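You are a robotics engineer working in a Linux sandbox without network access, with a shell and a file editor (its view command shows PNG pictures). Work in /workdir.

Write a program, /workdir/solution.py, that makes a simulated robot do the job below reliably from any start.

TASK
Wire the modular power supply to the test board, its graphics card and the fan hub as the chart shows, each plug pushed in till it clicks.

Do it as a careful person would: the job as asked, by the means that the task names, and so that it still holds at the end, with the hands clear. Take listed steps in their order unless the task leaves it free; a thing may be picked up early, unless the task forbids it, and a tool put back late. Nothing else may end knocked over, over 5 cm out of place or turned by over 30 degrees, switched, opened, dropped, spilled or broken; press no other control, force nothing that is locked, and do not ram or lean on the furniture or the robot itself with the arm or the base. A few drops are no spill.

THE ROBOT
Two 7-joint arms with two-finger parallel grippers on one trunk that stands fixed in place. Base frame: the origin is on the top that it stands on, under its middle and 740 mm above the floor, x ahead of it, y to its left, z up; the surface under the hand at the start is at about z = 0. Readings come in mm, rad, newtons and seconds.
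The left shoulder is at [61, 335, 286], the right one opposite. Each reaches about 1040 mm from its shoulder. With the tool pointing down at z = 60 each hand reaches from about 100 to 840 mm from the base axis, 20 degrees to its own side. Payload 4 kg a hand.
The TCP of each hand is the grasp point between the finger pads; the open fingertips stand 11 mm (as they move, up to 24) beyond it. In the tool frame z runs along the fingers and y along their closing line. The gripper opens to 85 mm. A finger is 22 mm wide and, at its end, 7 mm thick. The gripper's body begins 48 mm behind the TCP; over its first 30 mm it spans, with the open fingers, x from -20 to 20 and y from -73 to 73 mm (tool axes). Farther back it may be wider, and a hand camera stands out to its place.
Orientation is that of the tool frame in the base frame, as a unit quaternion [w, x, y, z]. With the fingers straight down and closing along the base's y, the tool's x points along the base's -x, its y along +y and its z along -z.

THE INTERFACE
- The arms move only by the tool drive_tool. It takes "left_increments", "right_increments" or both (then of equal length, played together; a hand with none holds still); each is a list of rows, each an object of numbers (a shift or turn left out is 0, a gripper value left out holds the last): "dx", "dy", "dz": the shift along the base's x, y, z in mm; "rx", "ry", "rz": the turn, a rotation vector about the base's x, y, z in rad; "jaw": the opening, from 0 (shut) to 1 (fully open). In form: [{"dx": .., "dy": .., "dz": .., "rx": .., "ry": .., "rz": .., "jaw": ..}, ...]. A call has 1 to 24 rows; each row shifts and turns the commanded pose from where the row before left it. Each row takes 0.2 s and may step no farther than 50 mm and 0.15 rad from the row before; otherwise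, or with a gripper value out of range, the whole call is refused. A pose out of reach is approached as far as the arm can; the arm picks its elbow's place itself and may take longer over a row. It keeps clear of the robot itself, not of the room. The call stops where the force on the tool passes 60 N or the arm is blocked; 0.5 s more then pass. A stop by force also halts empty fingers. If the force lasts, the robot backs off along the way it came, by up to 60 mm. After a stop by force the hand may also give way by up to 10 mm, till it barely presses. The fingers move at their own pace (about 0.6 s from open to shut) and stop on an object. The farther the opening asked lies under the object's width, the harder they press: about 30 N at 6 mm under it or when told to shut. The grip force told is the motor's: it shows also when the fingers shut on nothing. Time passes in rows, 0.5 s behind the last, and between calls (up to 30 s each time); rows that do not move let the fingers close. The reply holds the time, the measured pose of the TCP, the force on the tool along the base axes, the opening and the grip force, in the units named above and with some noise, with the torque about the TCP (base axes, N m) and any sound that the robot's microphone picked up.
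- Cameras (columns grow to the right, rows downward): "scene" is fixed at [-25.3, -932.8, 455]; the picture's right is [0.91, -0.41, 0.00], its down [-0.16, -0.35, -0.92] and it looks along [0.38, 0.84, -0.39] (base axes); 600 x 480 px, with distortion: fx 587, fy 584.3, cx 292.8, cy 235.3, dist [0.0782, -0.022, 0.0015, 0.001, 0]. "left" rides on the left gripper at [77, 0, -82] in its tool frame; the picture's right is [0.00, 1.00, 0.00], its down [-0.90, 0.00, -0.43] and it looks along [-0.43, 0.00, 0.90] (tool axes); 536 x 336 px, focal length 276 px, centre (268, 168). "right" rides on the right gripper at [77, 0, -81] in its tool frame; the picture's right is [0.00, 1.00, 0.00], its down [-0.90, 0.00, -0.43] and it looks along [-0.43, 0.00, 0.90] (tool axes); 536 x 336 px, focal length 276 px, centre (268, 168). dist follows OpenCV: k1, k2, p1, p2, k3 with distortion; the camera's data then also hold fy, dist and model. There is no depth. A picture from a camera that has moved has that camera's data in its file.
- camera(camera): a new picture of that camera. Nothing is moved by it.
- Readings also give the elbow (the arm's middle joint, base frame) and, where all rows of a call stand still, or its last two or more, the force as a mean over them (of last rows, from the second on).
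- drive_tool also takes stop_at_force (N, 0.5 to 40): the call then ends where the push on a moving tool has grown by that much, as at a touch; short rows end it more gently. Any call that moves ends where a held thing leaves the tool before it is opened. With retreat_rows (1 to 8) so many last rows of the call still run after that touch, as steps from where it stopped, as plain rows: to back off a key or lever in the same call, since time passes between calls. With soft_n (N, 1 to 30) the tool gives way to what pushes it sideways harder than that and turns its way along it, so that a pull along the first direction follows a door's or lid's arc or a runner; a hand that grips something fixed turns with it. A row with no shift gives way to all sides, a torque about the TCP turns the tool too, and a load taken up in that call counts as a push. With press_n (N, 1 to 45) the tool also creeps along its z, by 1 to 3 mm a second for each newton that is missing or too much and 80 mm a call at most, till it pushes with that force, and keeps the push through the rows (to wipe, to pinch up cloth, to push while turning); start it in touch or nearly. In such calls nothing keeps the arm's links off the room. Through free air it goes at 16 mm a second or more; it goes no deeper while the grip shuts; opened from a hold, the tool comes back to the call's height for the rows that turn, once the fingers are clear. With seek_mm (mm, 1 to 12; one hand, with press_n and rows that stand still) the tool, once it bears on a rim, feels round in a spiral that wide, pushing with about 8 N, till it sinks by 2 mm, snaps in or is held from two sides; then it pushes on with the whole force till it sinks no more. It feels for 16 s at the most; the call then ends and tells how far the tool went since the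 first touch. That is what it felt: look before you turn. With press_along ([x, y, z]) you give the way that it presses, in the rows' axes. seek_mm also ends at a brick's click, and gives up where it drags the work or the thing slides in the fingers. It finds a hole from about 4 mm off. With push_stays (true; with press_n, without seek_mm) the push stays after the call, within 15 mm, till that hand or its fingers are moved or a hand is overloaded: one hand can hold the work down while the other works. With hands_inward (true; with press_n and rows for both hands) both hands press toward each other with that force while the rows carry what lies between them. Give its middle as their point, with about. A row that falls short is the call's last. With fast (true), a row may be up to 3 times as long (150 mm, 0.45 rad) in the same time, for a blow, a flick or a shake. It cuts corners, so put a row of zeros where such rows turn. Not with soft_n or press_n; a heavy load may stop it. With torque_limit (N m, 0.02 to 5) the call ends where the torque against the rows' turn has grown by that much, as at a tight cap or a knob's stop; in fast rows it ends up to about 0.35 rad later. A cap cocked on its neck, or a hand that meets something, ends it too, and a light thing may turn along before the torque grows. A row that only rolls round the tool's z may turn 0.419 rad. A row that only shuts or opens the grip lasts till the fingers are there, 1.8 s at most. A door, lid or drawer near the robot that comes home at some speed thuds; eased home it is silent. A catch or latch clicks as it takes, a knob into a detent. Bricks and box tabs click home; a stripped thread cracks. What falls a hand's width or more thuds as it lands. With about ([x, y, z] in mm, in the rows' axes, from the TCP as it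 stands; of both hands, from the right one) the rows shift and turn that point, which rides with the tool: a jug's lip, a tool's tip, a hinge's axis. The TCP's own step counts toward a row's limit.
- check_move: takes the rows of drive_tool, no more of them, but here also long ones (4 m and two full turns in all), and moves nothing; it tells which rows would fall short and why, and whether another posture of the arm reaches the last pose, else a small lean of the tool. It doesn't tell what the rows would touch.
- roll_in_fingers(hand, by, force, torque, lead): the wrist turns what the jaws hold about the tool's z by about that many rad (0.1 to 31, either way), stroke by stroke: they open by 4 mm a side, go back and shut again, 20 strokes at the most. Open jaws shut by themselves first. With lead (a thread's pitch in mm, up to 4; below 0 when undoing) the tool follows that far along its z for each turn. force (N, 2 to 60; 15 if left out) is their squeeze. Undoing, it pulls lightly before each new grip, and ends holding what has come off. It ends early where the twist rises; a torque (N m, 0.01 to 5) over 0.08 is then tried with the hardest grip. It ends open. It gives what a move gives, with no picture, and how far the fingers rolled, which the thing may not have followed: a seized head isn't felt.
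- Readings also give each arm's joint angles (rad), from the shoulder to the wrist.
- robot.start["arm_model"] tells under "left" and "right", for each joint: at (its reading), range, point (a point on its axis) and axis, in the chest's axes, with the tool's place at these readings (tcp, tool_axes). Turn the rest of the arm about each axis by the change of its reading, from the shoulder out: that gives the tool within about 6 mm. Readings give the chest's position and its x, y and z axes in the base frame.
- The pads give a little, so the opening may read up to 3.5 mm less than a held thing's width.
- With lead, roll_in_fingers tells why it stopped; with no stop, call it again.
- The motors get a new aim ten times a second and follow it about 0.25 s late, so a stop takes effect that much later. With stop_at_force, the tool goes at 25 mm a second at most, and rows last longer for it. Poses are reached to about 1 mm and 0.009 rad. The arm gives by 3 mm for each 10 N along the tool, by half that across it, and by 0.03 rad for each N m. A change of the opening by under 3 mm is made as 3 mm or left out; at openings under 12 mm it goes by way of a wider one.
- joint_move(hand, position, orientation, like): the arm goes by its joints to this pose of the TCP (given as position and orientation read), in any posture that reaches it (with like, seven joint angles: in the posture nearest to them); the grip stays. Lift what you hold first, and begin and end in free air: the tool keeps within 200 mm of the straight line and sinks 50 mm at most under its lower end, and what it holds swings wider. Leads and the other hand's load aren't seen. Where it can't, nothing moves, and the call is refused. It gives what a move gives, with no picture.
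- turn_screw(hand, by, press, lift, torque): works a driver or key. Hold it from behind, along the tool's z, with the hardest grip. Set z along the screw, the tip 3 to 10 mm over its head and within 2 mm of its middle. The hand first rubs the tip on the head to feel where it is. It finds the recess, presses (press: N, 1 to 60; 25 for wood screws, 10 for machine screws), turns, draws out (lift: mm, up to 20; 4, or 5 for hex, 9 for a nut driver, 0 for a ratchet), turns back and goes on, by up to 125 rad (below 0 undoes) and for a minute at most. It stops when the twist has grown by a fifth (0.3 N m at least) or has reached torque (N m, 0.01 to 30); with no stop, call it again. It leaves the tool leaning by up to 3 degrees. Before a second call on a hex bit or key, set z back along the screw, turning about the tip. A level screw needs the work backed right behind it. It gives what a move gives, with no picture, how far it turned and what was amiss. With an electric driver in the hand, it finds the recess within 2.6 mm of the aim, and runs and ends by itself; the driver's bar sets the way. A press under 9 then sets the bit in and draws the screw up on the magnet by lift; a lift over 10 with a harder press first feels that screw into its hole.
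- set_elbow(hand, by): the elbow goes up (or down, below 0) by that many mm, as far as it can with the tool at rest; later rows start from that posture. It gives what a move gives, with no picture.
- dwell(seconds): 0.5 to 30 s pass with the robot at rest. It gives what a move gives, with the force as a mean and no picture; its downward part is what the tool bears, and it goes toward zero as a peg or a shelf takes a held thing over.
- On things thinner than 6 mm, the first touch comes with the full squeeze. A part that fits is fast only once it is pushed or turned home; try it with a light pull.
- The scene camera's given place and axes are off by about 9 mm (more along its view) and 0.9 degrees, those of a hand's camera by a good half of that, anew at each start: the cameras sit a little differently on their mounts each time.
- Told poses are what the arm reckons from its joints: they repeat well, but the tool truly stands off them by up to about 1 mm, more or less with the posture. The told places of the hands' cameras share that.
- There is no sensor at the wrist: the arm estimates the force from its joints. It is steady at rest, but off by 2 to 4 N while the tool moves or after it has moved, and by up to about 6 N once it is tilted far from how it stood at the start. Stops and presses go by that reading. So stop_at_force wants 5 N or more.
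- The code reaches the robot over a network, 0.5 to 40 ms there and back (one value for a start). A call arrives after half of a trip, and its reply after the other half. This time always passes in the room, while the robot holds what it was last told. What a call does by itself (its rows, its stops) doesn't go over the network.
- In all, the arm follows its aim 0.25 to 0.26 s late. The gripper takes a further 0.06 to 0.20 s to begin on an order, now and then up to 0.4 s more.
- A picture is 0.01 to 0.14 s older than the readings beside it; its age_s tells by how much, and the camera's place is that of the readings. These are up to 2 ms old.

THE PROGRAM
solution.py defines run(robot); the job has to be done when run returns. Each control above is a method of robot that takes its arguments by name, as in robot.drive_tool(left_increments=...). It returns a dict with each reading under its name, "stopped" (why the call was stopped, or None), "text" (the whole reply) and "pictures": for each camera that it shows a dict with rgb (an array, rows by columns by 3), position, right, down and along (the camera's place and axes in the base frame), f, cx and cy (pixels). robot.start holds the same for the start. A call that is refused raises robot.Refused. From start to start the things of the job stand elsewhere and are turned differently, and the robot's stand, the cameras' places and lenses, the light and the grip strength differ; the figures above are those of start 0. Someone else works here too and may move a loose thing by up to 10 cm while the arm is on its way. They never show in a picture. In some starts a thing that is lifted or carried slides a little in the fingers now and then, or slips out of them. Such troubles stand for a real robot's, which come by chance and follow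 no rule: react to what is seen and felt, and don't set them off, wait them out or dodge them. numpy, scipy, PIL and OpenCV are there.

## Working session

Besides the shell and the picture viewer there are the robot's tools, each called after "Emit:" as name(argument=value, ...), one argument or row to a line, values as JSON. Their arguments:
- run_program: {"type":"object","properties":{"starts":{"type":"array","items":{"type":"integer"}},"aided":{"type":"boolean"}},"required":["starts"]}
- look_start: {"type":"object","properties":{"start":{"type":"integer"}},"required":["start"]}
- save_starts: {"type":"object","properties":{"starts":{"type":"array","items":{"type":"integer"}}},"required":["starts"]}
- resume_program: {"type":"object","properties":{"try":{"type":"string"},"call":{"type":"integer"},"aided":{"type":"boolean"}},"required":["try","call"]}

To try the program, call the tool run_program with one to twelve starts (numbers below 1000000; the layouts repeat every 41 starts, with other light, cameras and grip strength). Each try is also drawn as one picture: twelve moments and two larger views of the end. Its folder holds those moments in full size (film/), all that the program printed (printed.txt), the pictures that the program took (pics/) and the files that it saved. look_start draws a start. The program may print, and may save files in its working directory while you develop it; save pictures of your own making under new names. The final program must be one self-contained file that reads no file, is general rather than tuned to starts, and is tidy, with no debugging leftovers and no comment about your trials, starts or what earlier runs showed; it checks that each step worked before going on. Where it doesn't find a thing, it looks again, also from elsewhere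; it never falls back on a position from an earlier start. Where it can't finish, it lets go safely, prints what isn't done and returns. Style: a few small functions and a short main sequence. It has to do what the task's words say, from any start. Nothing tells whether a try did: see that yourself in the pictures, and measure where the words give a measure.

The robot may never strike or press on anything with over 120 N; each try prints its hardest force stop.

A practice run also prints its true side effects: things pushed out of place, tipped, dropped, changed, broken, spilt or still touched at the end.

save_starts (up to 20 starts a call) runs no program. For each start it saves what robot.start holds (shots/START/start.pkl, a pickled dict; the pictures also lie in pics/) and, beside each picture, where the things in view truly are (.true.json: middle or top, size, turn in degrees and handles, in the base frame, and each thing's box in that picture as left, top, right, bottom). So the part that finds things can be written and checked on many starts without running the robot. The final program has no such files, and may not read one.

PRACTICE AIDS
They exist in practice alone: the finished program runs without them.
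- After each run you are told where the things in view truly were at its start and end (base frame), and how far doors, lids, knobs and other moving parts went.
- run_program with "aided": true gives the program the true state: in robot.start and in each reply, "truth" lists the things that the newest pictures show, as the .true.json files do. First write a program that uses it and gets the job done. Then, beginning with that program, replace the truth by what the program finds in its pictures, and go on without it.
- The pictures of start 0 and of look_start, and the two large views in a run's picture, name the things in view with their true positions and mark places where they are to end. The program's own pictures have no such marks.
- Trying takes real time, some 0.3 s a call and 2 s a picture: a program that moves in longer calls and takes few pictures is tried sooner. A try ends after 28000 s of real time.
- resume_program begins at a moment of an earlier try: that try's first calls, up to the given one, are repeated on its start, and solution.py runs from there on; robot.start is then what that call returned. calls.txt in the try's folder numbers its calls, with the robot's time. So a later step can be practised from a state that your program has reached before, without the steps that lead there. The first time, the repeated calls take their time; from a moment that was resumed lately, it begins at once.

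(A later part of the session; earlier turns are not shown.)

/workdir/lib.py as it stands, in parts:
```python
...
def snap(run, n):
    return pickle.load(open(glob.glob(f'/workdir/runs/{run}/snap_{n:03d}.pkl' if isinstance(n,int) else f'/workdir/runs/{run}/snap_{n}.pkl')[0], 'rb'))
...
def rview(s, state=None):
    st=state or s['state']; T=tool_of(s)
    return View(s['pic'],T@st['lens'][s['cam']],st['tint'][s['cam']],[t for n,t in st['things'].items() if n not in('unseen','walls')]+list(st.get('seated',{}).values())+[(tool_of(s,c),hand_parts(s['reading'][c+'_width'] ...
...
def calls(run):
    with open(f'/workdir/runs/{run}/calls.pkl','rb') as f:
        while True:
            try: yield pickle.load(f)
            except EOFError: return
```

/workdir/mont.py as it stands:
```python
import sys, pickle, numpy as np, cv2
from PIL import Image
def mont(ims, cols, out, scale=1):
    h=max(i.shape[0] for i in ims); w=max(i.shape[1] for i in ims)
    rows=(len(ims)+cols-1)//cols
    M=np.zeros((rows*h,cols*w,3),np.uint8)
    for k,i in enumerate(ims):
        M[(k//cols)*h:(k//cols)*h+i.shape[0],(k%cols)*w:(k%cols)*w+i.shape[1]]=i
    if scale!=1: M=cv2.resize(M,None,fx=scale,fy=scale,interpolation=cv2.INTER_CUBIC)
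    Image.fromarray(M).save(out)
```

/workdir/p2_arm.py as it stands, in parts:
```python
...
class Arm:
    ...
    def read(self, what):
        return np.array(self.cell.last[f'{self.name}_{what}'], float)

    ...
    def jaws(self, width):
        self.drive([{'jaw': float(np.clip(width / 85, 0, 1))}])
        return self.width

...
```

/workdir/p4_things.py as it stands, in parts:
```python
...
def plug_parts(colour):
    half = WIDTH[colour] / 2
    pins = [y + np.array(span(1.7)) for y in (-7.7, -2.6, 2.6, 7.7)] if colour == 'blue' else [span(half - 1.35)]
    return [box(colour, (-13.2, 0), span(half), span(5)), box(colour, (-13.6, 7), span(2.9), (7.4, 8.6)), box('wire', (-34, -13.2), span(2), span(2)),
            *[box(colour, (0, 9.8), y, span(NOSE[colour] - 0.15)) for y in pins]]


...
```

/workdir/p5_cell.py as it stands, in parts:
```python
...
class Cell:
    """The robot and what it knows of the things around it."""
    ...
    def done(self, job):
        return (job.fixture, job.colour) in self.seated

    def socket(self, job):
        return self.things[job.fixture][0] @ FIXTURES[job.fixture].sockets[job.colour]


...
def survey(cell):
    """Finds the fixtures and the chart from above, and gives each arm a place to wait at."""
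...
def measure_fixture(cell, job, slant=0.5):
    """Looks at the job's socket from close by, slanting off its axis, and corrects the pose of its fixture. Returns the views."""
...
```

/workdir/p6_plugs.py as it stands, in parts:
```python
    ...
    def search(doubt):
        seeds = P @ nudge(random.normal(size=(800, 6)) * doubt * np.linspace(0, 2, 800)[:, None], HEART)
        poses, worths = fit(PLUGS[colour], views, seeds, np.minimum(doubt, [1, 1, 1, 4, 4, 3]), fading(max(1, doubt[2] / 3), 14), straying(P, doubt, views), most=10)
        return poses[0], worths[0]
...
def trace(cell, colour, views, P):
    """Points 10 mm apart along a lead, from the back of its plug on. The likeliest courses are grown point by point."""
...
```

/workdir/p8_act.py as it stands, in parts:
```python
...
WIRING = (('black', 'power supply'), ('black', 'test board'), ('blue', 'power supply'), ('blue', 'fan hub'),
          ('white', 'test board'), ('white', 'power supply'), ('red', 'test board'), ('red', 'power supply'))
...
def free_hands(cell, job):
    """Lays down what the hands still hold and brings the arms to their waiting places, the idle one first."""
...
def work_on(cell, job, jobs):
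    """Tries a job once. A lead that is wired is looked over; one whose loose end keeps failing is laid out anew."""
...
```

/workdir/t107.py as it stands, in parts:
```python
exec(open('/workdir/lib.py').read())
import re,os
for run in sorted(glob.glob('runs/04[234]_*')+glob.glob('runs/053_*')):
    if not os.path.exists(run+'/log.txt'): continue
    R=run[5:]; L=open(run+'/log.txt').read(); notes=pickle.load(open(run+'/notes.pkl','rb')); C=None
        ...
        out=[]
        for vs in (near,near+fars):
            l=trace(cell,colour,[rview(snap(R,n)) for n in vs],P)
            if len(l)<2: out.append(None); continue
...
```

```bash
cd /workdir && cat > t118.py <<'E'
s=open('t107.py').read()
s=s.replace("import re,os","import re,os\nnew=trace\nsrc=open('bak/c15/p6_plugs.py').read(); exec(src[src.index('def trace('):src.index('def along_lead')]); old=trace")
s=s.replace("for vs in (near,near+fars):\n            l=trace(cell,colour,[rview(snap(R,n)) for n in vs],P)","V=[rview(snap(R,n)) for n in near]\n        for f in (old,new):\n            l=f(cell,colour,V,P); out.append(len(l))")
exec(s)
E
timeout 550 python3 t118.py
```

```text
042_start168 blue -121 w 4.8 plug must be 2 2 [12, [-1, 2, -5], 12, [0, 2, -2]]
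042_start168 blue -33 w 4.0 plug must be 2 2 [8, [1, 0, -9], 8, [1, 1, -11]]
042_start168 blue -34 w 4.0 plug must be 2 2 [12, [-1, 1, -13], 12, [-1, 0, -12]]
042_start192 red -70 w 0.0 jaws missed  2 2 [12, [-1, 4, -19], 12, [0, 1, -11]]
042_start192 red -58 w 5.5 plug must be 2 2 [5, [0, 0, -7], 12, [-7, 1, -6]]
043_start205 red -91 w 6.1 plug must be 2 2 [10, [0, 3, -44], 10, [0, 4, -37]]
043_start216 red -73 w 0.0 jaws missed  2 2 [10, [0, 9, -23], 12, [-13, 3, -10]]
043_start218 black -44 w 11.1 plug must be 4 6 [12, [0, -1, -4], 12, [0, 0, -3]]
043_start221 white -96 w 0.0 jaws missed  2 2 [12, [2, 7, -22], 12, [12, 5, -20]]
043_start221 white -120 w 0.0 jaws missed  2 4 [12, [1, -1, 6], 12, [1, 0, 5]]
043_start221 white -85 w 0.0 jaws missed  4 2 [12, [0, 0, -4], 8, [0, 0, 0]]
043_start221 white -80 w 6.8 plug must be 2 2 [12, [0, 9, -11], 12, [0, 9, -11]]
043_start221 white -98 w 6.1 plug must be 2 2 [8, [14, -5, -11], 12, [0, 2, -2]]
043_start221 white -73 w 6.8 plug must be 2 2 [12, [0, -14, -45], 12, [0, -14, -39]]
043_start222 red -42 w 5.5 plug must be 2 2 [12, [-1, 0, -11], 12, [1, 1, -13]]
043_start243 red -70 w 4.4 plug must be 4 2 [12, [0, 7, 3], 12, [0, 7, 6]]
044_start255 red -89 w 0.0 jaws missed  2 2 [12, [0, 10, -29], 12, [26, 11, -6]]
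044_start255 red -119 w 0.0 jaws missed  2 2 [12, [0, 0, -18], 12, [0, 0, -4]]
044_start265 red -93 w 4.7 plug must be 2 2 [10, [0, -2, -4], 11, [1, 4, -20]]
044_start268 black -45 w 10.8 plug must be 2 2 [12, [0, 0, -6], 12, [0, 0, -6]]
044_start268 black -29 w 11.2 plug must be 2 2 [12, [-1, 0, -3], 12, [-1, -1, -3]]
044_start279 white -39 w 6.8 plug must be 2 2 [11, [0, -1, -11], 11, [0, -1, -10]]
044_start279 white -36 w 6.1 plug must be 2 2 [6, [1, 0, -12], 6, [1, 0, -10]]
044_start282 red -57 w 5.5 plug must be 2 6 [5, [0, -1, -3], 6, [1, 4, -16]]
044_start282 red -91 w 0.0 jaws missed  2 2 [12, [0, -1, -15], 12, [0, 0, -11]]
044_start282 red -110 w 5.9 plug must be 4 2 [12, [0, 0, 0], 12, [0, -1, -2]]
053_start289 white -46 w 6.8 plug must be 2 2 [7, [0, -1, -3], 7, [0, -1, -2]]
053_start289 red -102 w 5.1 plug must be 2 2 [12, [0, -5, 14], 12, [1, -3, 8]]
053_start300 black -42 w 11.2 plug must be 4 6 [12, [0, 1, -2], 12, [0, 2, 0]]
053_start300 black -53 w 11.2 plug must be 2 2 [12, [0, -2, 2], 12, [-1, -1, 4]]
053_start300 black -47 w 10.9 plug must be 2 2 [9, [1, 4, -11], 9, [0, 3, -10]]
053_start300 white -89 w 0.0 jaws missed  2 6 [12, [0, -1, -14], 10, [-18, 8, 106]]
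053_start300 white -85 w 0.0 jaws missed  2 2 [12, [0, -1, -10], 12, [-1, -2, -9]]
053_start300 white -104 w 0.0 jaws missed  2 2 [12, [0, 1, -3], 12, [-37, 2, -5]]
053_start300 white -89 w 0.0 jaws missed  2 2 [9, [-54, -1, 84], 10, [-59, 0, 71]]
053_start300 white -80 w 0.0 jaws missed  2 2 [12, [0, 3, -4], 12, [0, -3, -9]]
053_start300 red -99 w 0.0 jaws missed  2 2 [12, [-1, 0, -8], 12, [1, -1, 1]]
053_start300 red -117 w 0.0 jaws missed  2 2 [12, [1, -1, -9], 12, [0, -2, 2]]
053_start300 red -86 w 0.0 jaws missed  2 2 [12, [0, 0, -5], 12, [0, 0, -26]]
053_start300 red -106 w 0.0 jaws missed  2 2 [12, [1, -3, -6], 12, [1, 1, -11]]
053_start300 red -82 w 0.0 jaws missed  2 2 [12, [1, 1, -4], 12, [0, 1, -7]]
053_start300 red -113 w 0.0 jaws missed  2 2 [12, [-1, 1, -12], 9, [19, -1, -3]]
053_start310 red -42 w 8.6 plug must be 2 6 [12, [0, -2, -3], 12, [0, -2, -5]]
053_start310 red -33 w 5.5 plug must be 2 2 [12, [1, -2, -6], 12, [1, -3, -7]]
053_start311 white -112 w 7.1 plug must be 2 2 [12, [-1, 0, -5], 12, [0, 0, -4]]
053_start315 red -86 w 5.2 plug must be 2 2 [12, [-1, 3, -31], 12, [-1, -2, 3]]
```

```bash
cd /workdir && cat lg2.sh; ./lg2.sh 053_start300 | cut -c1-170 | head -120
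```

```text
#!/bin/bash
grep -E '^ (pick|depth|laid|JOB|handover|hop|wedge|rim|caught)|^  (ready|in sock)|^[a-zA-Z]|'"'pop" runs/$1/log.txt | sed -E 's/^  ready [a-z]+ \[[^]]*\] \[[^]]*\] +\| truth-est/  rdy/; s/ z \[.*//; s/^ +(#[0-9]+).*pop.*/ POP\1/; s/ +/ /g; s/pick ([a-z]+) ([a-z])[a-z]+ ([a-z]+ -?[0-9]+) -?[0-9]+ \[.*\]/\1 \2 \3/; s/(handover [0-9]+) .*/\1/; s/ hop [-0-9.]+ [-0-9.]+ ([-0-9.]+) \[.*/~\1/; s/ yaw / y/; s/ tilt / t/; s/\.0 t/ t/; s/^(...)[a-z]* plug, (.)[a-z ]*: (the )?/XX \1-\2 /; s/ in socket\? ([-0-9.]+) \[ *([-0-9.]+).*/ in?\1,\2/; s/laid \[ *([-0-9]+)[.0-9]* ([-0-9]+).*/laid \1 \2/; s/True/T/; s/False/F/; s/depth /d/' | awk '/^ JOB/{printf "\n"; next} /^~/{printf "%s", $0; next} {printf " |%s", substr($0,1,60)}' | sed 's/| /|/g; s/\[ /[/g'; echo
 |bench [512.6 -143.2 0. 0. 0. 0.1] [0.46 0.49]
 |socket r body 0 84 |rdy [0.7 0.2 -0.1] y0 t89 |rim -0.2~2.1 |d9.5 T |ok bla-p
 |XX bla-t no loose plug was found that a hand can get at
 |table r lead 0 114 |XX bla-t plug must be taken anew
 |table r lead 0 124 |XX bla-t plug must be taken anew |laid 360 -214
 |table r lead 15 128 |XX bla-t plug must be taken anew |laid 336 -280
 |socket r body 20 46 |POP#510 |laid 267 -518
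 |in?-0.49,-2.2 |socket r body 0 86 |rdy [0.5 -0.2 -0.1] y-1 t95 |rim -0.3~3.6 |d9.1 T |ok bla-p
 |socket l body 60 126 |rdy [-0.1 0.1 -0.8] y-90 t7 |rim 0.2~0.9~1.4 |d12.4 F |rdy [-4.5 -0.7 7.1] y270 t27 |rim 4.6 |rim 4.8~0.2~0.2~0.4~0.9~0.2~0.6~0.8~0.9~1.3~1.1~1.1~
 |in?-0.69,-3.3 |XX bla-t no loose plug was found that a hand can get at
 |XX bla-t no loose plug was found that a hand can get at
 |socket r body 10 66 |POP#1139 |laid 409 -343
 |in?-0.62,-3.8 |socket l body 0 57 |rdy [0.5 -0.7 -0.3] y1 t92 |rim 0.1~2.5 |d10.0 T |ok bla-p
 |handover r nose 0 73 |handover 30 |rdy [0.4 -0.3 0.5] y-89 t1 |rim -0.2~1.5 |d9.4 T |ok bla-t |in?0.34,0.5 |in?0.49,0.2
 |socket r body 0 33 |rdy [0.4 -0. -0.7] y0 t88 |rdy [0.4 -0. 0.3] y0 t88 |rim -0.4~4.2 |d9.6 T |ok blu-p
 |handover r nose 0 56 |handover 21 |XX blu-f right arm was held back
 |handover r nose 0 62 |handover 20 |rdy [-0.5 -0.8 -0.6] y0 t1 |rim 0.2~3.0 |d9.7 T |ok blu-f |in?0.76,-0.5 |in?0.74,-0.2
 |handover r nose 0 46 |handover 20 |rdy [0.5 -0.6 -0.6] y0 t0 |rim 0.2~3.9 |d9.2 T |ok whi-t
 |handover l flat 170 83 |handover 25 |rdy [0.3 0.3 0.9] y0 t94 |rim -0.1~4.2 |d8.3 F |caught 0.5 |wedge [1.6 1.9] 0 |XX whi-p plug did not click
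 |in?0.11,-8.2 |table l lead 45 114 |XX whi-p jaws missed the plug
 |table l lead 45 122 |XX whi-p jaws missed the plug
 |table l lead 45 118 |XX whi-p jaws missed the plug
 |table l lead 30 132 |XX whi-p jaws missed the plug
 |table l lead 45 141 |XX whi-p jaws missed the plug
 |socket l body 80 35 |XX whi-t plug could not be drawn out
 |table l lead 15 178 |XX whi-p plug is no longer there
 |socket l body 80 44 |POP#2240 |laid 352 445
 |in?-0.76,0.7 |handover l flat 10 94 |handover 28 |rdy [0.7 1.4 0.4] y1 t6 |rdy [-1.7 3.9 -0.7] y1 t6 |rim 0.6~4.4 |d12.2 T |ok whi-t
 |socket l body -20 90 |rdy [-0.8 0.9 2.8] y-2 t87 |rdy [0.9 0.8 0.1] y-2 t87 |rim -0.6~0.2~0.4~-0.6~0.4~-0.9~-0.0~0.4~0.4~0.4~-0.7~-0.4~0.6~-1.5 |rdy [0.1 0.2 0.3] y1 t8
 |in?-0.2,-0.5 |handover l nose -180 88 |handover 46 |rdy [0. -0.1 0.2] y0 t91 |rim 0.6~3.9 |d10.0 T |ok whi-p |in?0.95,-1.4 |in?0.4,-1.6
 |handover l nose 0 94 |XX red-t something is in the way of the fingers
 |handover l nose 0 77 |handover 26 |rdy [-2.1 -0.6 0.6] y179 t1 |rdy [-0.1 -1.7 -0.9] y179 t0 |rim 0.1~2.8 |d8.5 T |ok red-t
 |handover r flat 20 105 |handover 28 |XX red-p plug slipped out of the fingers
 |XX red-p no loose plug was found that a hand can get at
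 |XX red-p no loose plug was found that a hand can get at
 |socket l body 90 5 |POP#3261 |laid 279 307
 |in?-0.66,-1.1 |handover r flat 170 85 |handover 19 |rdy [-0. -0.2 -0.1] y179 t2 |rim -0.6~3.7 |d9.0 T |ok red-t
 |table l lead 45 150 |XX red-p jaws missed the plug
 |table l lead 45 154 |XX red-p jaws missed the plug
 |table l lead 30 160 |XX red-p jaws missed the plug
 |table l lead 45 166 |XX red-p jaws missed the plug
 |table l lead 45 172 |XX red-p jaws missed the plug
 |table l lead 30 180 |XX red-p jaws missed the plug
 |socket l body 100 14 |POP#3668 |laid 216 440
 |in?-0.7,-3.9 |handover l flat -10 90 |XX red-t plug slipped out of the fingers
 |handover l flat 0 102 |handover 21 |rdy [-0.7 -0.4 -0.7] y180 t1 |rdy [0.8 -0.3 -1.8] y180 t0 |rim -2.0~0.4~2.8 |d7.5 T |ok red-t |abort |Not done: the red plug is not 
```

```bash
cd /workdir && head -5 runs/055_start421/calls.txt; wc -l runs/055_start421/calls.txt; cat mp.py; ls runs/055_start421/pics/*.png | sed 's/.*pics\///; s/\.png//; s/_left/l/; s/_right/r/' | sort -n | awk -F'[lr_]' '$1>1380' | tr '\n' ' '
```

```text
1 1.3 s joint_move
2 2.3 s joint_move
3 2.4 s camera
4 3.7 s joint_move
5 3.7 s camera
2087 runs/055_start421/calls.txt
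# mp.py RUN from to step cols scale : montage of program pictures by call number
import sys,glob,re,cv2,numpy as np
from PIL import Image
from mont import mont
run=sys.argv[1]; fs=sorted((int(re.search(r'pics/(\d+)_',f).group(1)),f) for f in glob.glob(f'runs/{run}/pics/*.png') if 'scene' not in f)
if sys.argv[2].startswith('['): sel=[x for x in fs if x[0] in eval(sys.argv[2])]; cols,sc=int(sys.argv[3]),float(sys.argv[4])
else: a,b,st,cols=map(int,sys.argv[2:6]); sc=float(sys.argv[6]); sel=[x for x in fs if a<=x[0]<=b][::st]
ims=[]
for n,f in sel:
    im=(255*(np.array(Image.open(f).convert('RGB'))/255.)**0.75).astype(np.uint8); im=cv2.resize(im,None,fx=sc,fy=sc,interpolation=cv2.INTER_AREA)
    cv2.putText(im,str(n)+f[f.rindex('_')+1],(3,14),0,.5,(255,255,0),1); ims.append(im)
print([n for n,f in sel]); mont(ims,cols,'/workdir/v/a.png')
1382l 1387l 1391l 1394l 1398l 1403l 1407l 1411l 1417r 1420r 1427l 1430l 1434l 1439l 1449r 1453r 1457r 1460r 1464r 1469r 1473r 1478r 1483r 1490r 1505l 1516l 1519l 1522l 1527l 1550l 1553l 1558l 1561l 1566l 1571l 1576l 1581l 1594r 1612r 1613l 1615r 1616l 1641l 1644l 1647l 1650l 1654l 1659l 1666l 1677l 1678r 1680l 1681r 1703l 1706l 1709l 1712l 1716l 1722l 1727l 1732l 1739l 1750l 1751r 1753l 1754r 1768r 1788r 1793r 1799l 1802l 1806l 1814l 1819l 1826l 1833l 1845r 1848r 1855l 1858l 1862l 1867l 1872l 1877l 1884l 1897r 1901r 1907l 1910l 1914l 1919l 1924l 1929l 1936l 1949r 1952r 1957l 1960l 1964l 1969l 1974l 1979l 1986l 2001r 2006r 2013l 2016l 2020l 2025l 2030l 2035l 2042l 2055r 2062r 2070l 2073l 2077l 2082l 2087l 2092l 2098l 2111r 2119r 2127l 2130l 2134l 2139l 2144l 2149l 2156l 
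```

```bash
cd /workdir && python3 mp.py 055_start421 1427 1830 2 6 0.55
```

```text
[1427, 1434, 1449, 1457, 1464, 1473, 1483, 1505, 1519, 1527, 1553, 1561, 1571, 1581, 1612, 1615, 1641, 1647, 1654, 1666, 1678, 1681, 1706, 1712, 1722, 1732, 1750, 1753, 1768, 1793, 1802, 1814, 1826]
```

View /workdir/v/a.png

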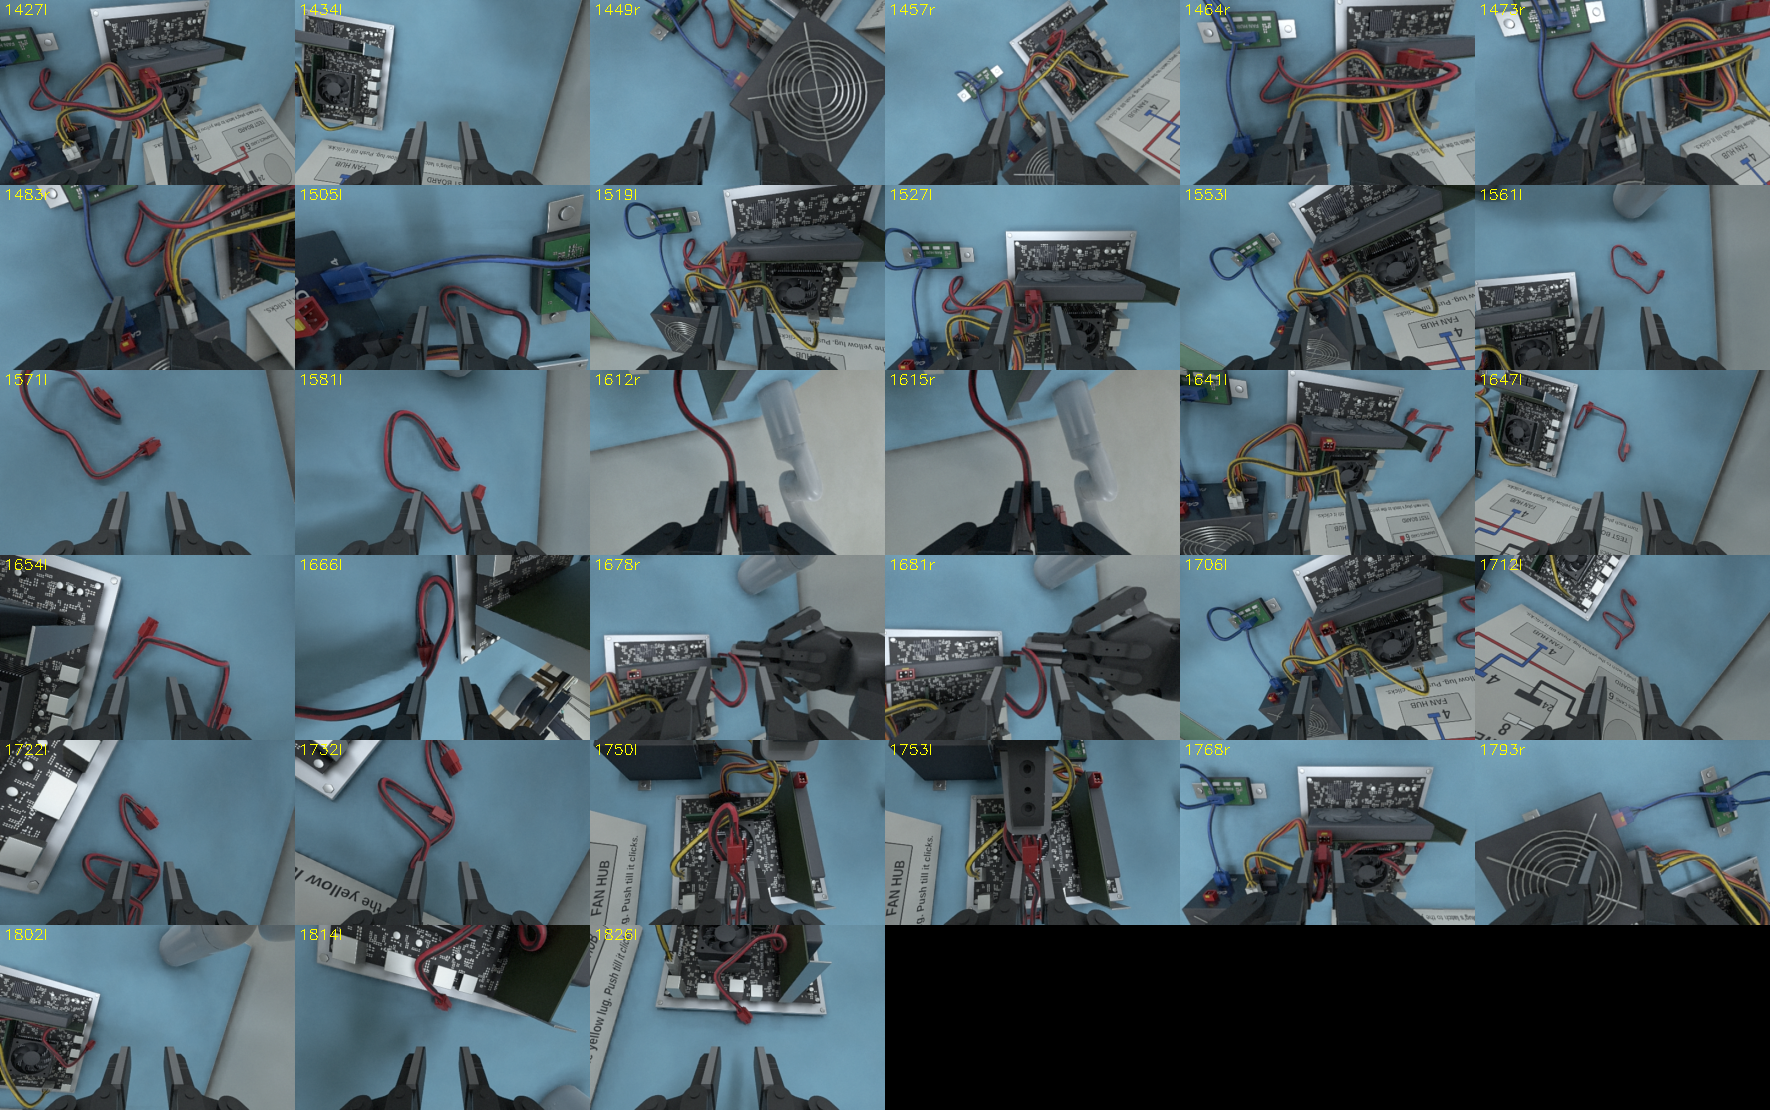

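```bash
cd /workdir && python3 mp.py 055_start423 1 420 2 7 0.47
```

```text
[3, 10, 20, 39, 53, 62, 74, 89, 129, 139, 147, 161, 187, 194, 204, 232, 242, 249, 262, 275, 290, 314, 322, 331, 363, 374, 390, 402, 414]
```

View /workdir/v/a.png

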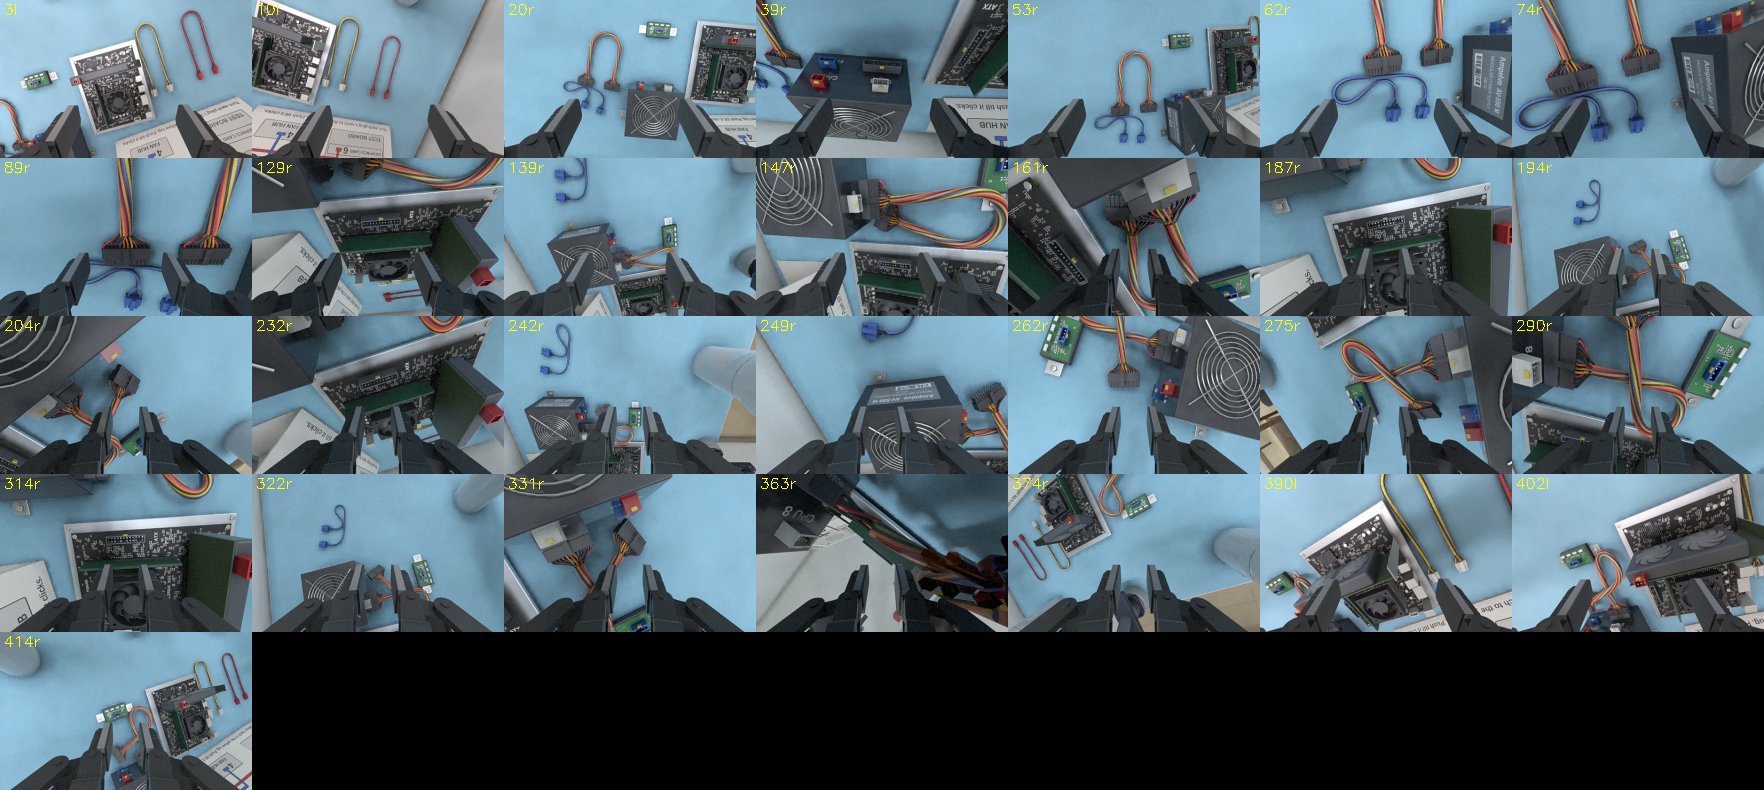

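```bash
cd /workdir && cat > st6.py <<'E'
import glob,re,os
rows=[]
for run in sorted(glob.glob('runs/04[1-9]_*')+glob.glob('runs/05[0-4]_*')):
    if not os.path.exists(run+'/log.txt'): continue
    L=open(run+'/log.txt').read(); st=int(run.split('start')[1])
    blks=L.split('\n JOB ')[1:]
    if not blks or not blks[0].startswith('black power'): continue
    n={}
    for b in blks: k=b.split()[0][:3]+b.split()[1][0]; n[k]=n.get(k,0)+1
    if len(n)<4: continue
    pl=re.findall(r'\n  plug black \[ *(\S+) +(\S+)',blks[0]); pk=re.search(r'\n pick (\w+) (\w+) (\w+) (\S+) \S+ \[ *(\S+) +(\S+)',blks[0]); bench=re.search(r'bench \[ *(\S+) +(\S+)',L).groups()
    rows.append((st%41,run[5:],bench,[(round(float(a)),round(float(b))) for a,b in pl[:2]],pk and (pk.group(1),pk.group(2)[0],round(float(pk.group(6)))),[n.get(k,0) for k in ('blap','blat','blup','bluf','whit','whip','redt','redp')]))
for r in sorted(rows): print(*r)
E
python3 st6.py
```

```text
0 043_start205 ('468.1', '-193.1') [(520, -415), (470, -345)] ('socket', 'r', -345) [1, 1, 3, 1, 1, 1, 3, 3]
2 042_start166 ('515.4', '-141.8') [(392, -305), (362, -225)] ('socket', 'r', -225) [1, 1, 1, 1, 1, 1, 1, 1]
2 053_start289 ('515.6', '-141.1') [(392, -306), (362, -225)] ('socket', 'r', -225) [1, 1, 1, 1, 1, 2, 7, 7]
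3 042_start167 ('460.3', '-92.5') [(464, -329), (434, -249)] ('socket', 'r', -249) [1, 1, 1, 1, 1, 1, 1, 1]
3 053_start290 ('468.2', '-95.8') [(464, -331), (434, -251)] ('socket', 'r', -251) [1, 1, 1, 1, 1, 1, 1, 1]
4 042_start168 ('512.8', '-143.4') [(354, -267), (312, -342)] ('socket', 'l', -267) [1, 2, 1, 6, 1, 2, 2, 2]
5 044_start251 ('463.8', '-192.2') [(290, -296), (327, -211)] ('socket', 'r', -211) [1, 1, 1, 1, 1, 1, 1, 1]
6 042_start170 ('513.5', '-92.7') [(420, -236), (386, -315)] ('socket', 'r', -236) [1, 1, 1, 1, 1, 1, 1, 1]
7 042_start171 ('462.7', '-141.2') [(324, -331), (345, -248)] ('socket', 'l', -248) [1, 1, 1, 1, 1, 1, 1, 1]
8 042_start172 ('512.5', '-143.3') [(384, -361), (396, -276)] ('socket', 'r', -276) [1, 1, 1, 1, 1, 3, 2, 3]
9 044_start255 ('419.2', '-193.') [(306, -406), (267, -329)] ('socket', 'l', -329) [1, 1, 1, 1, 2, 3, 1, 4]
10 042_start174 ('514.7', '-142.9') [(422, -330), (387, -252)] ('socket', 'r', -252) [1, 1, 1, 1, 1, 1, 1, 2]
11 043_start216 ('514.3', '-143.9') [(373, -333), (349, -251)] ('socket', 'l', -251) [1, 1, 1, 1, 4, 2, 9, 8]
11 053_start298 ('515.', '-142.4') [(372, -333), (348, -250)] ('socket', 'l', -250) [1, 1, 1, 1, 1, 1, 1, 1]
12 042_start176 ('414.', '-242.1') [(312, -358), (311, -273)] ('socket', 'l', -273) [1, 2, 1, 1, 1, 1, 1, 1]
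13 043_start218 ('513.5', '-142.6') [(451, -358), (462, -273)] ('socket', 'r', -358) [1, 2, 3, 1, 1, 1, 3, 1]
13 053_start300 ('512.6', '-143.2') [(451, -358), (462, -272)] ('socket', 'r', -358) [5, 8, 1, 2, 4, 9, 7, 9]
14 043_start219 ('516.', '-143.5') [(400, -325), (348, -257)] ('socket', 'l', -257) [1, 1, 1, 1, 3, 1, 4, 1]
15 043_start220 ('513.', '-142.6') [(303, -328), (341, -251)] ('socket', 'l', -251) [1, 1, 3, 1, 3, 1, 1, 1]
15 053_start302 ('514.9', '-142.2') [(341, -251), (302, -328)] ('socket', 'l', -251) [1, 1, 1, 2, 1, 1, 3, 4]
16 043_start221 ('514.5', '-141.8') [(393, -264), (374, -180)] ('socket', 'r', -180) [1, 1, 3, 1, 9, 0, 0, 0]
17 043_start222 ('512.4', '-146.7') [(381, -218), (418, -296)] ('socket', 'r', -218) [1, 1, 3, 1, 3, 1, 1, 3]
18 043_start223 ('512.4', '-144.3') [(377, -284), (381, -198)] ('socket', 'r', -198) [1, 1, 3, 1, 1, 1, 1, 1]
18 053_start305 ('512.', '-144.5') [(377, -284), (381, -198)] ('socket', 'r', -198) [1, 1, 1, 1, 1, 1, 1, 1]
19 044_start265 ('516.4', '-193.4') [(390, -296), (367, -214)] ('socket', 'r', -214) [1, 2, 1, 1, 1, 1, 1, 3]
20 043_start225 ('512.5', '-137.2') [(370, -278), (362, -199)] ('socket', 'r', -199) [1, 1, 2, 1, 1, 1, 3, 1]
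21 042_start185 ('368.1', '-195.7') [(206, -304), (248, -230)] ('socket', 'l', -230) [1, 1, 2, 1, 1, 1, 1, 1]
22 053_start309 ('515.5', '-141.9') [(361, -164), (406, -228)] ('socket', 'r', -164) [1, 3, 1, 1, 1, 1, 1, 1]
23 053_start310 ('514.8', '-140.6') [(355, -226), (356, -312)] ('socket', 'r', -226) [1, 1, 1, 1, 1, 1, 1, 6]
24 044_start270 ('514.', '-141.5') [(398, -252), (390, -166)] ('socket', 'r', -166) [1, 4, 1, 1, 1, 1, 2, 1]
24 053_start311 ('513.6', '-143.1') [(389, -166), (397, -252)] ('socket', 'r', -166) [1, 5, 1, 1, 1, 2, 1, 1]
25 042_start189 ('362.2', '-243.1') [(301, -396), (260, -320)] ('socket', 'l', -320) [1, 2, 2, 1, 1, 1, 1, 1]
26 044_start272 ('512.3', '-44.7') [(522, -288), (508, -203)] ('socket', 'r', -203) [1, 2, 1, 1, 1, 1, 3, 1]
28 042_start192 ('514.5', '-143.3') [(412, -336), (412, -250)] ('socket', 'r', -250) [1, 1, 1, 1, 1, 1, 6, 6]
28 053_start315 ('514.5', '-140.4') [(412, -337), (412, -250)] ('socket', 'r', -250) [1, 1, 1, 1, 1, 1, 1, 3]
29 044_start275 ('513.2', '-142.7') [(389, -240), (360, -160)] ('socket', 'r', -160) [1, 2, 1, 1, 1, 1, 1, 1]
30 044_start276 ('513.', '-144.') [(527, -385), (528, -299)] ('socket', 'r', -299) [1, 1, 1, 1, 1, 1, 1, 1]
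31 044_start277 ('463.7', '-93.2') [(327, -260), (355, -179)] ('socket', 'r', -179) [1, 1, 1, 1, 1, 2, 2, 1]
32 044_start278 ('513.6', '-144.2') [(378, -342), (355, -259)] ('socket', 'l', -259) [2, 1, 1, 1, 1, 1, 1, 2]
33 044_start279 ('514.4', '-194.6') [(352, -305), (356, -219)] ('socket', 'r', -219) [1, 1, 1, 1, 1, 3, 1, 1]
36 044_start282 ('459.7', '-93.1') [(263, -295), (282, -211)] ('socket', 'l', -211) [1, 1, 1, 1, 2, 1, 9, 0]
37 053_start324 ('422.6', '-144.5') [(292, -167), (269, -250)] ('socket', 'l', -167) [1, 2, 1, 1, 1, 1, 1, 1]
38 043_start243 ('464.6', '-192.') [(336, -323), (300, -401)] ('socket', 'l', -323) [2, 1, 3, 1, 1, 1, 9, 7]
38 053_start325 ('463.8', '-193.4') [(337, -324), (300, -402)] ('socket', 'l', -324) [2, 1, 1, 1, 1, 1, 1, 1]
39 042_start203 ('513.', '-143.2') [(445, -344), (405, -268)] ('socket', 'r', -268) [1, 1, 2, 3, 1, 1, 1, 1]
```

```bash
cd /workdir && cat b.sh final.sh; cat mkr.py; cat xl.py; cat dbg.py; sed -n 1730,1745p runs/055_start421/calls.txt; grep -n camera runs/055_start421/calls.txt | sed -n '1,3p;195,260p' | awk '{printf "%s ", $1}'
```

```text
./mk.sh p1_head.py p2_arm.py p3_vision.py p4_things.py p5_cell.py p6_plugs.py p7_plan.py p8_act.py "$@" dbg.py
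#!/bin/bash
cat p1_head.py p2_arm.py p3_vision.py p4_things.py p5_cell.py p6_plugs.py p7_plan.py p8_act.py | grep -v '# dbg$' > solution.py
python3 -m py_compile solution.py && python3 chk.py && wc -l solution.py && grep -n "dbg\|note(\|six(\|truth\|open(" solution.py
# mkr.py RUN first last colour : a program that repeats calls first..last and prints the true plugs after each
exec(open('/workdir/lib.py').read())
run,a,b,colour=sys.argv[1],int(sys.argv[2]),int(sys.argv[3]),sys.argv[4]
cs=[(k,name,kw) for k,name,kw,last,r in calls(run) if a<=k<=b]
open('solution.py','w').write(f'''
CALLS={cs!r}
def run(robot):
    def show(k,r):
        ts={{}}
        for cam in ('scene','left'):
            for t in robot.camera(camera=cam)['truth']:
                if t['name'].startswith({colour!r}) and 'plug' in t['name']: ts[tuple(t['centre'])]=(t['yaw'],t['tilt'])
        print(k,r.get('heard',''),r['left_position'],r['left_contact_force'],ts)
    show(0,robot.start)
    for k,name,kw in CALLS:
        show(k,getattr(robot,name)(**kw))
''')

WIRING = (('red', 'test board'), ('red', 'power supply'))
_plug_holds, _work_on = plug_holds, work_on
def forced(cell, job, plug, views):
    if job.anchor is not None and job.attempts <= 3:
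        lead = trace(cell, job.colour, views, plug)
        print('  trace', len(views), lead[2::3].round().tolist())
        for k in range(6, len(lead) - 1):
            yield 'table', plug, best_grips(cell, lead_grips(job.colour, plug, lead, k), plug)[:8]
    else:
        yield from _plug_holds(cell, job, plug, views)
plan_pick.__defaults__ = (forced,)
ATTEMPTS = 3

import re, pickle, time, traceback, warnings
warnings.filterwarnings('ignore')
class Logger:
    """development wrapper: logs each call, saves pictures with readings and truth"""
    def __init__(self, robot):
        self.r, self.start, self.Refused, self.last, self.n, self.k = robot, robot.start, robot.Refused, robot.start, 0, 0
        self.truth = robot.start.get('truth'); self.alltruth = {}; self.cell = None; self.notes = []
    def refresh(self, cam):
        self.camera(camera=cam); return ''
    def record(self, name, kw, r):
        slim = lambda r: r and {k: v for k, v in r.items() if k not in ('pictures', 'arm_model', 'truth')}
        with open('calls.pkl', 'ab') as f: pickle.dump((self.k, name, kw, slim(self.last), slim(r)), f)
    def state(self):
        c = self.cell
        return c and dict(things=dict(c.things), seated=dict(c.seated), keep_out=list(c.keep_out), lens={a.name: a.lens for a in c.arms}, tint={a.name: a.tint for a in c.arms}, rest={a.name: a.rest for a in c.arms}, grip={a.name: a.grip for a in c.arms}, call=self.k)
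    def __getattr__(self, name):
        def f(**kw):
            self.k += 1
            try:
                r = getattr(self.r, name)(**kw)
            except self.r.Refused as e:
                self.record(name, kw, None); print(f'    #{self.k} REFUSED', name, str(e)[:300]); raise
            if name != 'camera': self.record(name, kw, r)
            if name == 'camera':
                pickle.dump(dict(cam=kw['camera'], pic=r['pictures'][kw['camera']], reading={k: v for k, v in self.last.items() if k not in ('pictures', 'arm_model')}, truth=r.get('truth'), state=self.state()), open(f'snap_{self.n:03d}.pkl', 'wb'))
                self.truth = r.get('truth')
                for nm in {t['name'] for t in self.truth or []}: self.alltruth[nm] = [t for t in self.truth if t['name'] == nm]
                print(f'    #{self.k} snap {self.n} {kw["camera"]}'); self.n += 1
                return r
            self.last = r
            h = kw.get('hand') or ('left' if 'left_increments' in kw else 'right')
            opts = {k: (np.round(v, 2).tolist() if k == 'press_along' else v) for k, v in kw.items() if k not in ('hand', 'position', 'orientation', 'like') and not k.endswith('increments')}
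            extra = {k: v for k, v in r.items() if not k.startswith(('left', 'right', 'chest', 'stop', 'hardest')) and k not in ('t', 'text', 'pictures', 'truth')}
            if name == 'joint_move':
                print(f'    #{self.k} jm', h[0], r['t'], r[h + '_position'], 'e', round(float(norm(np.subtract(r[h + '_position'], kw['position']))), 1), 'q', np.round(r[h + '_joint angles'], 1).tolist(), 'dq', round(float(np.abs(np.subtract(r[h + '_joint angles'], kw['like'])).max()), 2), 'F', r[h + '_contact_force'], 'w', r[h + '_width'], (r['stopped'] or '')[:200], extra or '')
            else:
                print(f'    #{self.k} dr', h[0], r['t'], r[h + '_position'], 'F', r[h + '_contact_force'], 'T', r[h + '_ft_torque'], 'w', r[h + '_width'], r[h + '_gripper_force'], opts or '', (r['stopped'] or '')[:110], extra or '')
            return r
        return f

def six(T): return np.r_[T[:3, 3], np.degrees(Rot.from_matrix(T[:3, :3]).as_rotvec())].round(1)
np.set_printoptions(suppress=True, precision=2, linewidth=200, legacy='1.25')
def note(what, colour, P, *more):
    ts = [t for t in LOG.truth or [] if t['name'].startswith(colour) and 'plug' in t['name']]
    c = apply(P, [-8.8, 0, 1.8]); txt = ''
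    if ts:
        t = min(ts, key=lambda t: norm(c - t['centre']))
        txt = f"| truth-est {((t['centre'] - c) @ P[:3, :3]).round(1)} yaw {t['yaw'] + 90} tilt {t['tilt']} z {t['foot_top_z']}"
    ypr = Rot.from_matrix(P[:3, :3]).as_euler('ZYX', degrees=True).round().astype(int)
    print(' ', what, colour, P[:3, 3].round(1), ypr, *more, txt)
    LOG.notes.append((LOG.n - 1, what, colour, P)); pickle.dump(LOG.notes, open('notes.pkl', 'wb'))
_init = Cell.__init__
def _hook(self, robot):
    _init(self, robot); robot.cell = self
Cell.__init__ = _hook
def restore(robot, state):
    robot.start.setdefault('pictures', {}).update({n: dict(position=[0, 0, 0], right=[1, 0, 0], down=[0, 1, 0], along=[0, 0, 1]) for n in ('left', 'right')})
    cell = Cell(robot); cell.things, cell.seated, cell.keep_out = dict(state['things']), dict(state['seated']), list(state['keep_out'])
    for a in cell.arms:
        a.lens, a.tint, a.rest, a.grip = state['lens'][a.name], state['tint'][a.name], state.get('rest', {}).get(a.name, a.joints), state.get('grip', {}).get(a.name)
    return cell
_attempt = attempt
def attempt(cell, step, job, jobs):
    if job.attempts >= 9: raise Trouble('abort')
    _attempt(cell, step, job, jobs)
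_run = run
def run(robot):
    global LOG
    import sys
    out = sys.stdout
    sys.stdout = open('log.txt', 'w', buffering=1)
    LOG = Logger(robot)
    try:
        _run(LOG)
    except Exception:
        print(traceback.format_exc())
    sys.stdout.close(); sys.stdout = out
    text = open('log.txt').read()
    print(text.count('\nok '), 'ok;', text.count("'pop"), 'pops;', '; '.join(re.sub(r'^(...)\w* plug, (.).*?: (the )?', r'\1-\2:', l)[:36] for l in text.split('\n') if l and not l.startswith((' ', 'ok', 'bench', 'Not')))[-300:])
1730 3368.8 s camera
1731 3371.1 s joint_move
1732 3373.0 s joint_move
1733 3375.0 s joint_move
1734 3377.0 s joint_move
1735 3379.0 s joint_move
1736 3380.7 s joint_move
1737 3380.7 s camera
1738 3387.8 s joint_move
1739 3389.9 s joint_move
1740 3392.3 s joint_move
1741 3393.6 s joint_move
1742 3393.6 s camera
1743 3395.3 s joint_move
1744 3397.3 s joint_move
1745 3399.3 s joint_move
3:3 5:5 8:8 1212:1212 1219:1219 1224:1224 1235:1235 1240:1240 1246:1246 1249:1249 1252:1252 1258:1258 1264:1264 1271:1271 1276:1276 1283:1283 1290:1290 1293:1293 1299:1299 1306:1306 1311:1311 1316:1316 1320:1320 1323:1323 1327:1327 1332:1332 1336:1336 1340:1340 1346:1346 1349:1349 1356:1356 1359:1359 1362:1362 1367:1367 1377:1377 1381:1381 1385:1385 1388:1388 1392:1392 1397:1397 1401:1401 1406:1406 1411:1411 1418:1418 1433:1433 1443:1443 1446:1446 1449:1449 1454:1454 1477:1477 1480:1480 1485:1485 1488:1488 1492:1492 1497:1497 1502:1502 1507:1507 1520:1520 1538:1538 1539:1539 1541:1541 1542:1542 1566:1566 1569:1569 1572:1572 1575:1575 1579:1579 1584:1584 1591:1591 
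```

```bash
cd /workdir && python3 - <<'E'
import glob,re
pics=sorted(int(re.search(r'pics/(\d+)_',f).group(1)) for f in glob.glob('runs/055_start421/pics/*.png'))
pics=[p for p in pics if p>0]
L=[l.split() for l in open('runs/055_start421/calls.txt')]
cams=[int(l[0]) for l in L if l[-1]=='camera']
print(len(pics),len(cams))
m=dict(zip(pics[::-1],cams[::-1]))
print([(p,m[p]) for p in pics if 1740<p<1830])
a=m[1768]
for l in L[a-1:m[1788]]: print(*l,end=' | ')
E
cat > xq.py <<'E'

ATTEMPTS = 4
def run(robot):
    robot.start.setdefault('pictures', {})
    for n in ('left', 'right'):
        robot.start['pictures'][n] = robot.r.camera(camera=n)['pictures'][n]
    cell, jobs = Cell(robot), []
    for colour, fixture in WIRING:
        home = np.array([330., 300 if colour in ('white', 'red') else -300, 0])
        jobs.append(Record(colour=colour, fixture=fixture, home=home, near=home, tried=[], laid=[], attempts=0, failures=0, vain_searches=0, since=0, checked=False))
    for arm in cell.arms: arm.jaws(85)
    survey(cell)
    for job in jobs[:7]:
        cell.seated[job.fixture, job.colour] = cell.socket(job), plug_parts(job.colour)
    measure_fixture(cell, jobs[6])
    free_hands(cell, jobs[6])
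    while due := [job for job in jobs if not cell.done(job) and job.attempts < ATTEMPTS]:
        work_on(cell, max(due, key=lambda job: job.since), jobs)
E
./b.sh xq.py
```

```text
341 341
[(1750, 1674), (1751, 1675), (1753, 1677), (1754, 1678), (1768, 1692), (1788, 1712), (1793, 1717), (1799, 1723), (1802, 1726), (1806, 1730), (1814, 1737), (1819, 1742), (1826, 1749)]
1692 3310.3 s camera | 1693 3312.1 s drive_tool | 1694 3314.4 s drive_tool | 1695 3316.3 s drive_tool | 1696 3317.2 s drive_tool | 1697 3317.9 s drive_tool | 1698 3318.6 s drive_tool | 1699 3320.5 s drive_tool | 1700 3322.4 s drive_tool | 1701 3323.1 s drive_tool | 1702 3324.4 s drive_tool | 1703 3325.1 s drive_tool | 1704 3328.0 s drive_tool | 1705 3330.1 s joint_move | 1706 3331.9 s joint_move | 1707 3333.8 s joint_move | 1708 3335.6 s joint_move | 1709 3337.8 s joint_move | 1710 3339.6 s joint_move | 1711 3340.8 s joint_move | 1712 3340.8 s camera | 
```

Emit:
resume_program(
  try="055_start421",
  call=1707,
  aided=true,
)

```text
start 421: the program ran to its end; ended at 3801 s after 254 calls; force stops 0; side effects: none; picture: runs/056_start421/film.png
truly, at the start (base frame, mm): twenty-four-pin power lead middle [262.0, -321.0, 6.0]; black twenty-four-pin plug middle [340.0, -253.0, 7.0], turned -73.0 degrees; black twenty-four-pin plug middle [364.0, -335.0, 7.0], turned -73.0 degrees; eight-pin power lead middle [216.0, 244.0, 4.0]; white eight-pin plug middle [325.0, 287.0, 7.0], turned -81.0 degrees; white eight-pin plug middle [333.0, 236.0, 7.0], turned -81.0 degrees; six-pin power lead middle [352.0, 313.0, 4.0]; red six-pin plug middle [434.0, 346.0, 7.0], turned -54.0 degrees; red six-pin plug middle [463.0, 306.0, 7.0], turned -54.0 degrees; four-pin power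 lead middle [395.0, -387.0, 3.0]; blue four-pin plug middle [487.0, -355.0, 7.0], turned -93.0 degrees; blue four-pin plug middle [484.0, -409.0, 7.0], turned -93.0 degrees; wiring chart middle [639.0, 235.0, 133.0], turned -91.0 degrees
truly, at the end (base frame, mm): twenty-four-pin power lead middle [350.0, -38.0, 68.0]; black twenty-four-pin plug middle [418.0, -107.0, 32.0], turned -92.0 degrees; black twenty-four-pin plug middle [397.0, -7.0, 42.0], turned 180.0 degrees; eight-pin power lead middle [382.0, 10.0, 93.0]; white eight-pin plug middle [418.0, -107.0, 67.0], turned -89.0 degrees; white eight-pin plug middle [463.0, 116.0, 42.0], turned -90.0 degrees; six-pin power lead middle [373.0, -72.0, 113.0]; red six-pin plug middle [419.0, -183.0, 66.0], turned -92.0 degrees; red six-pin plug middle [300.0, 12.0, 126.0], turned 90.0 degrees; four-pin power lead middle [290.0, -164.0, 45.0]; blue four-pin plug middle [419.0, -183.0, 32.0], turned -91.0 degrees; blue four-pin plug middle [279.0, -143.0, 36.0], turned -90.0 degrees
1 ok; 0 pops; red-p:plug must be taken anew; red-p:something is in the way of the
```

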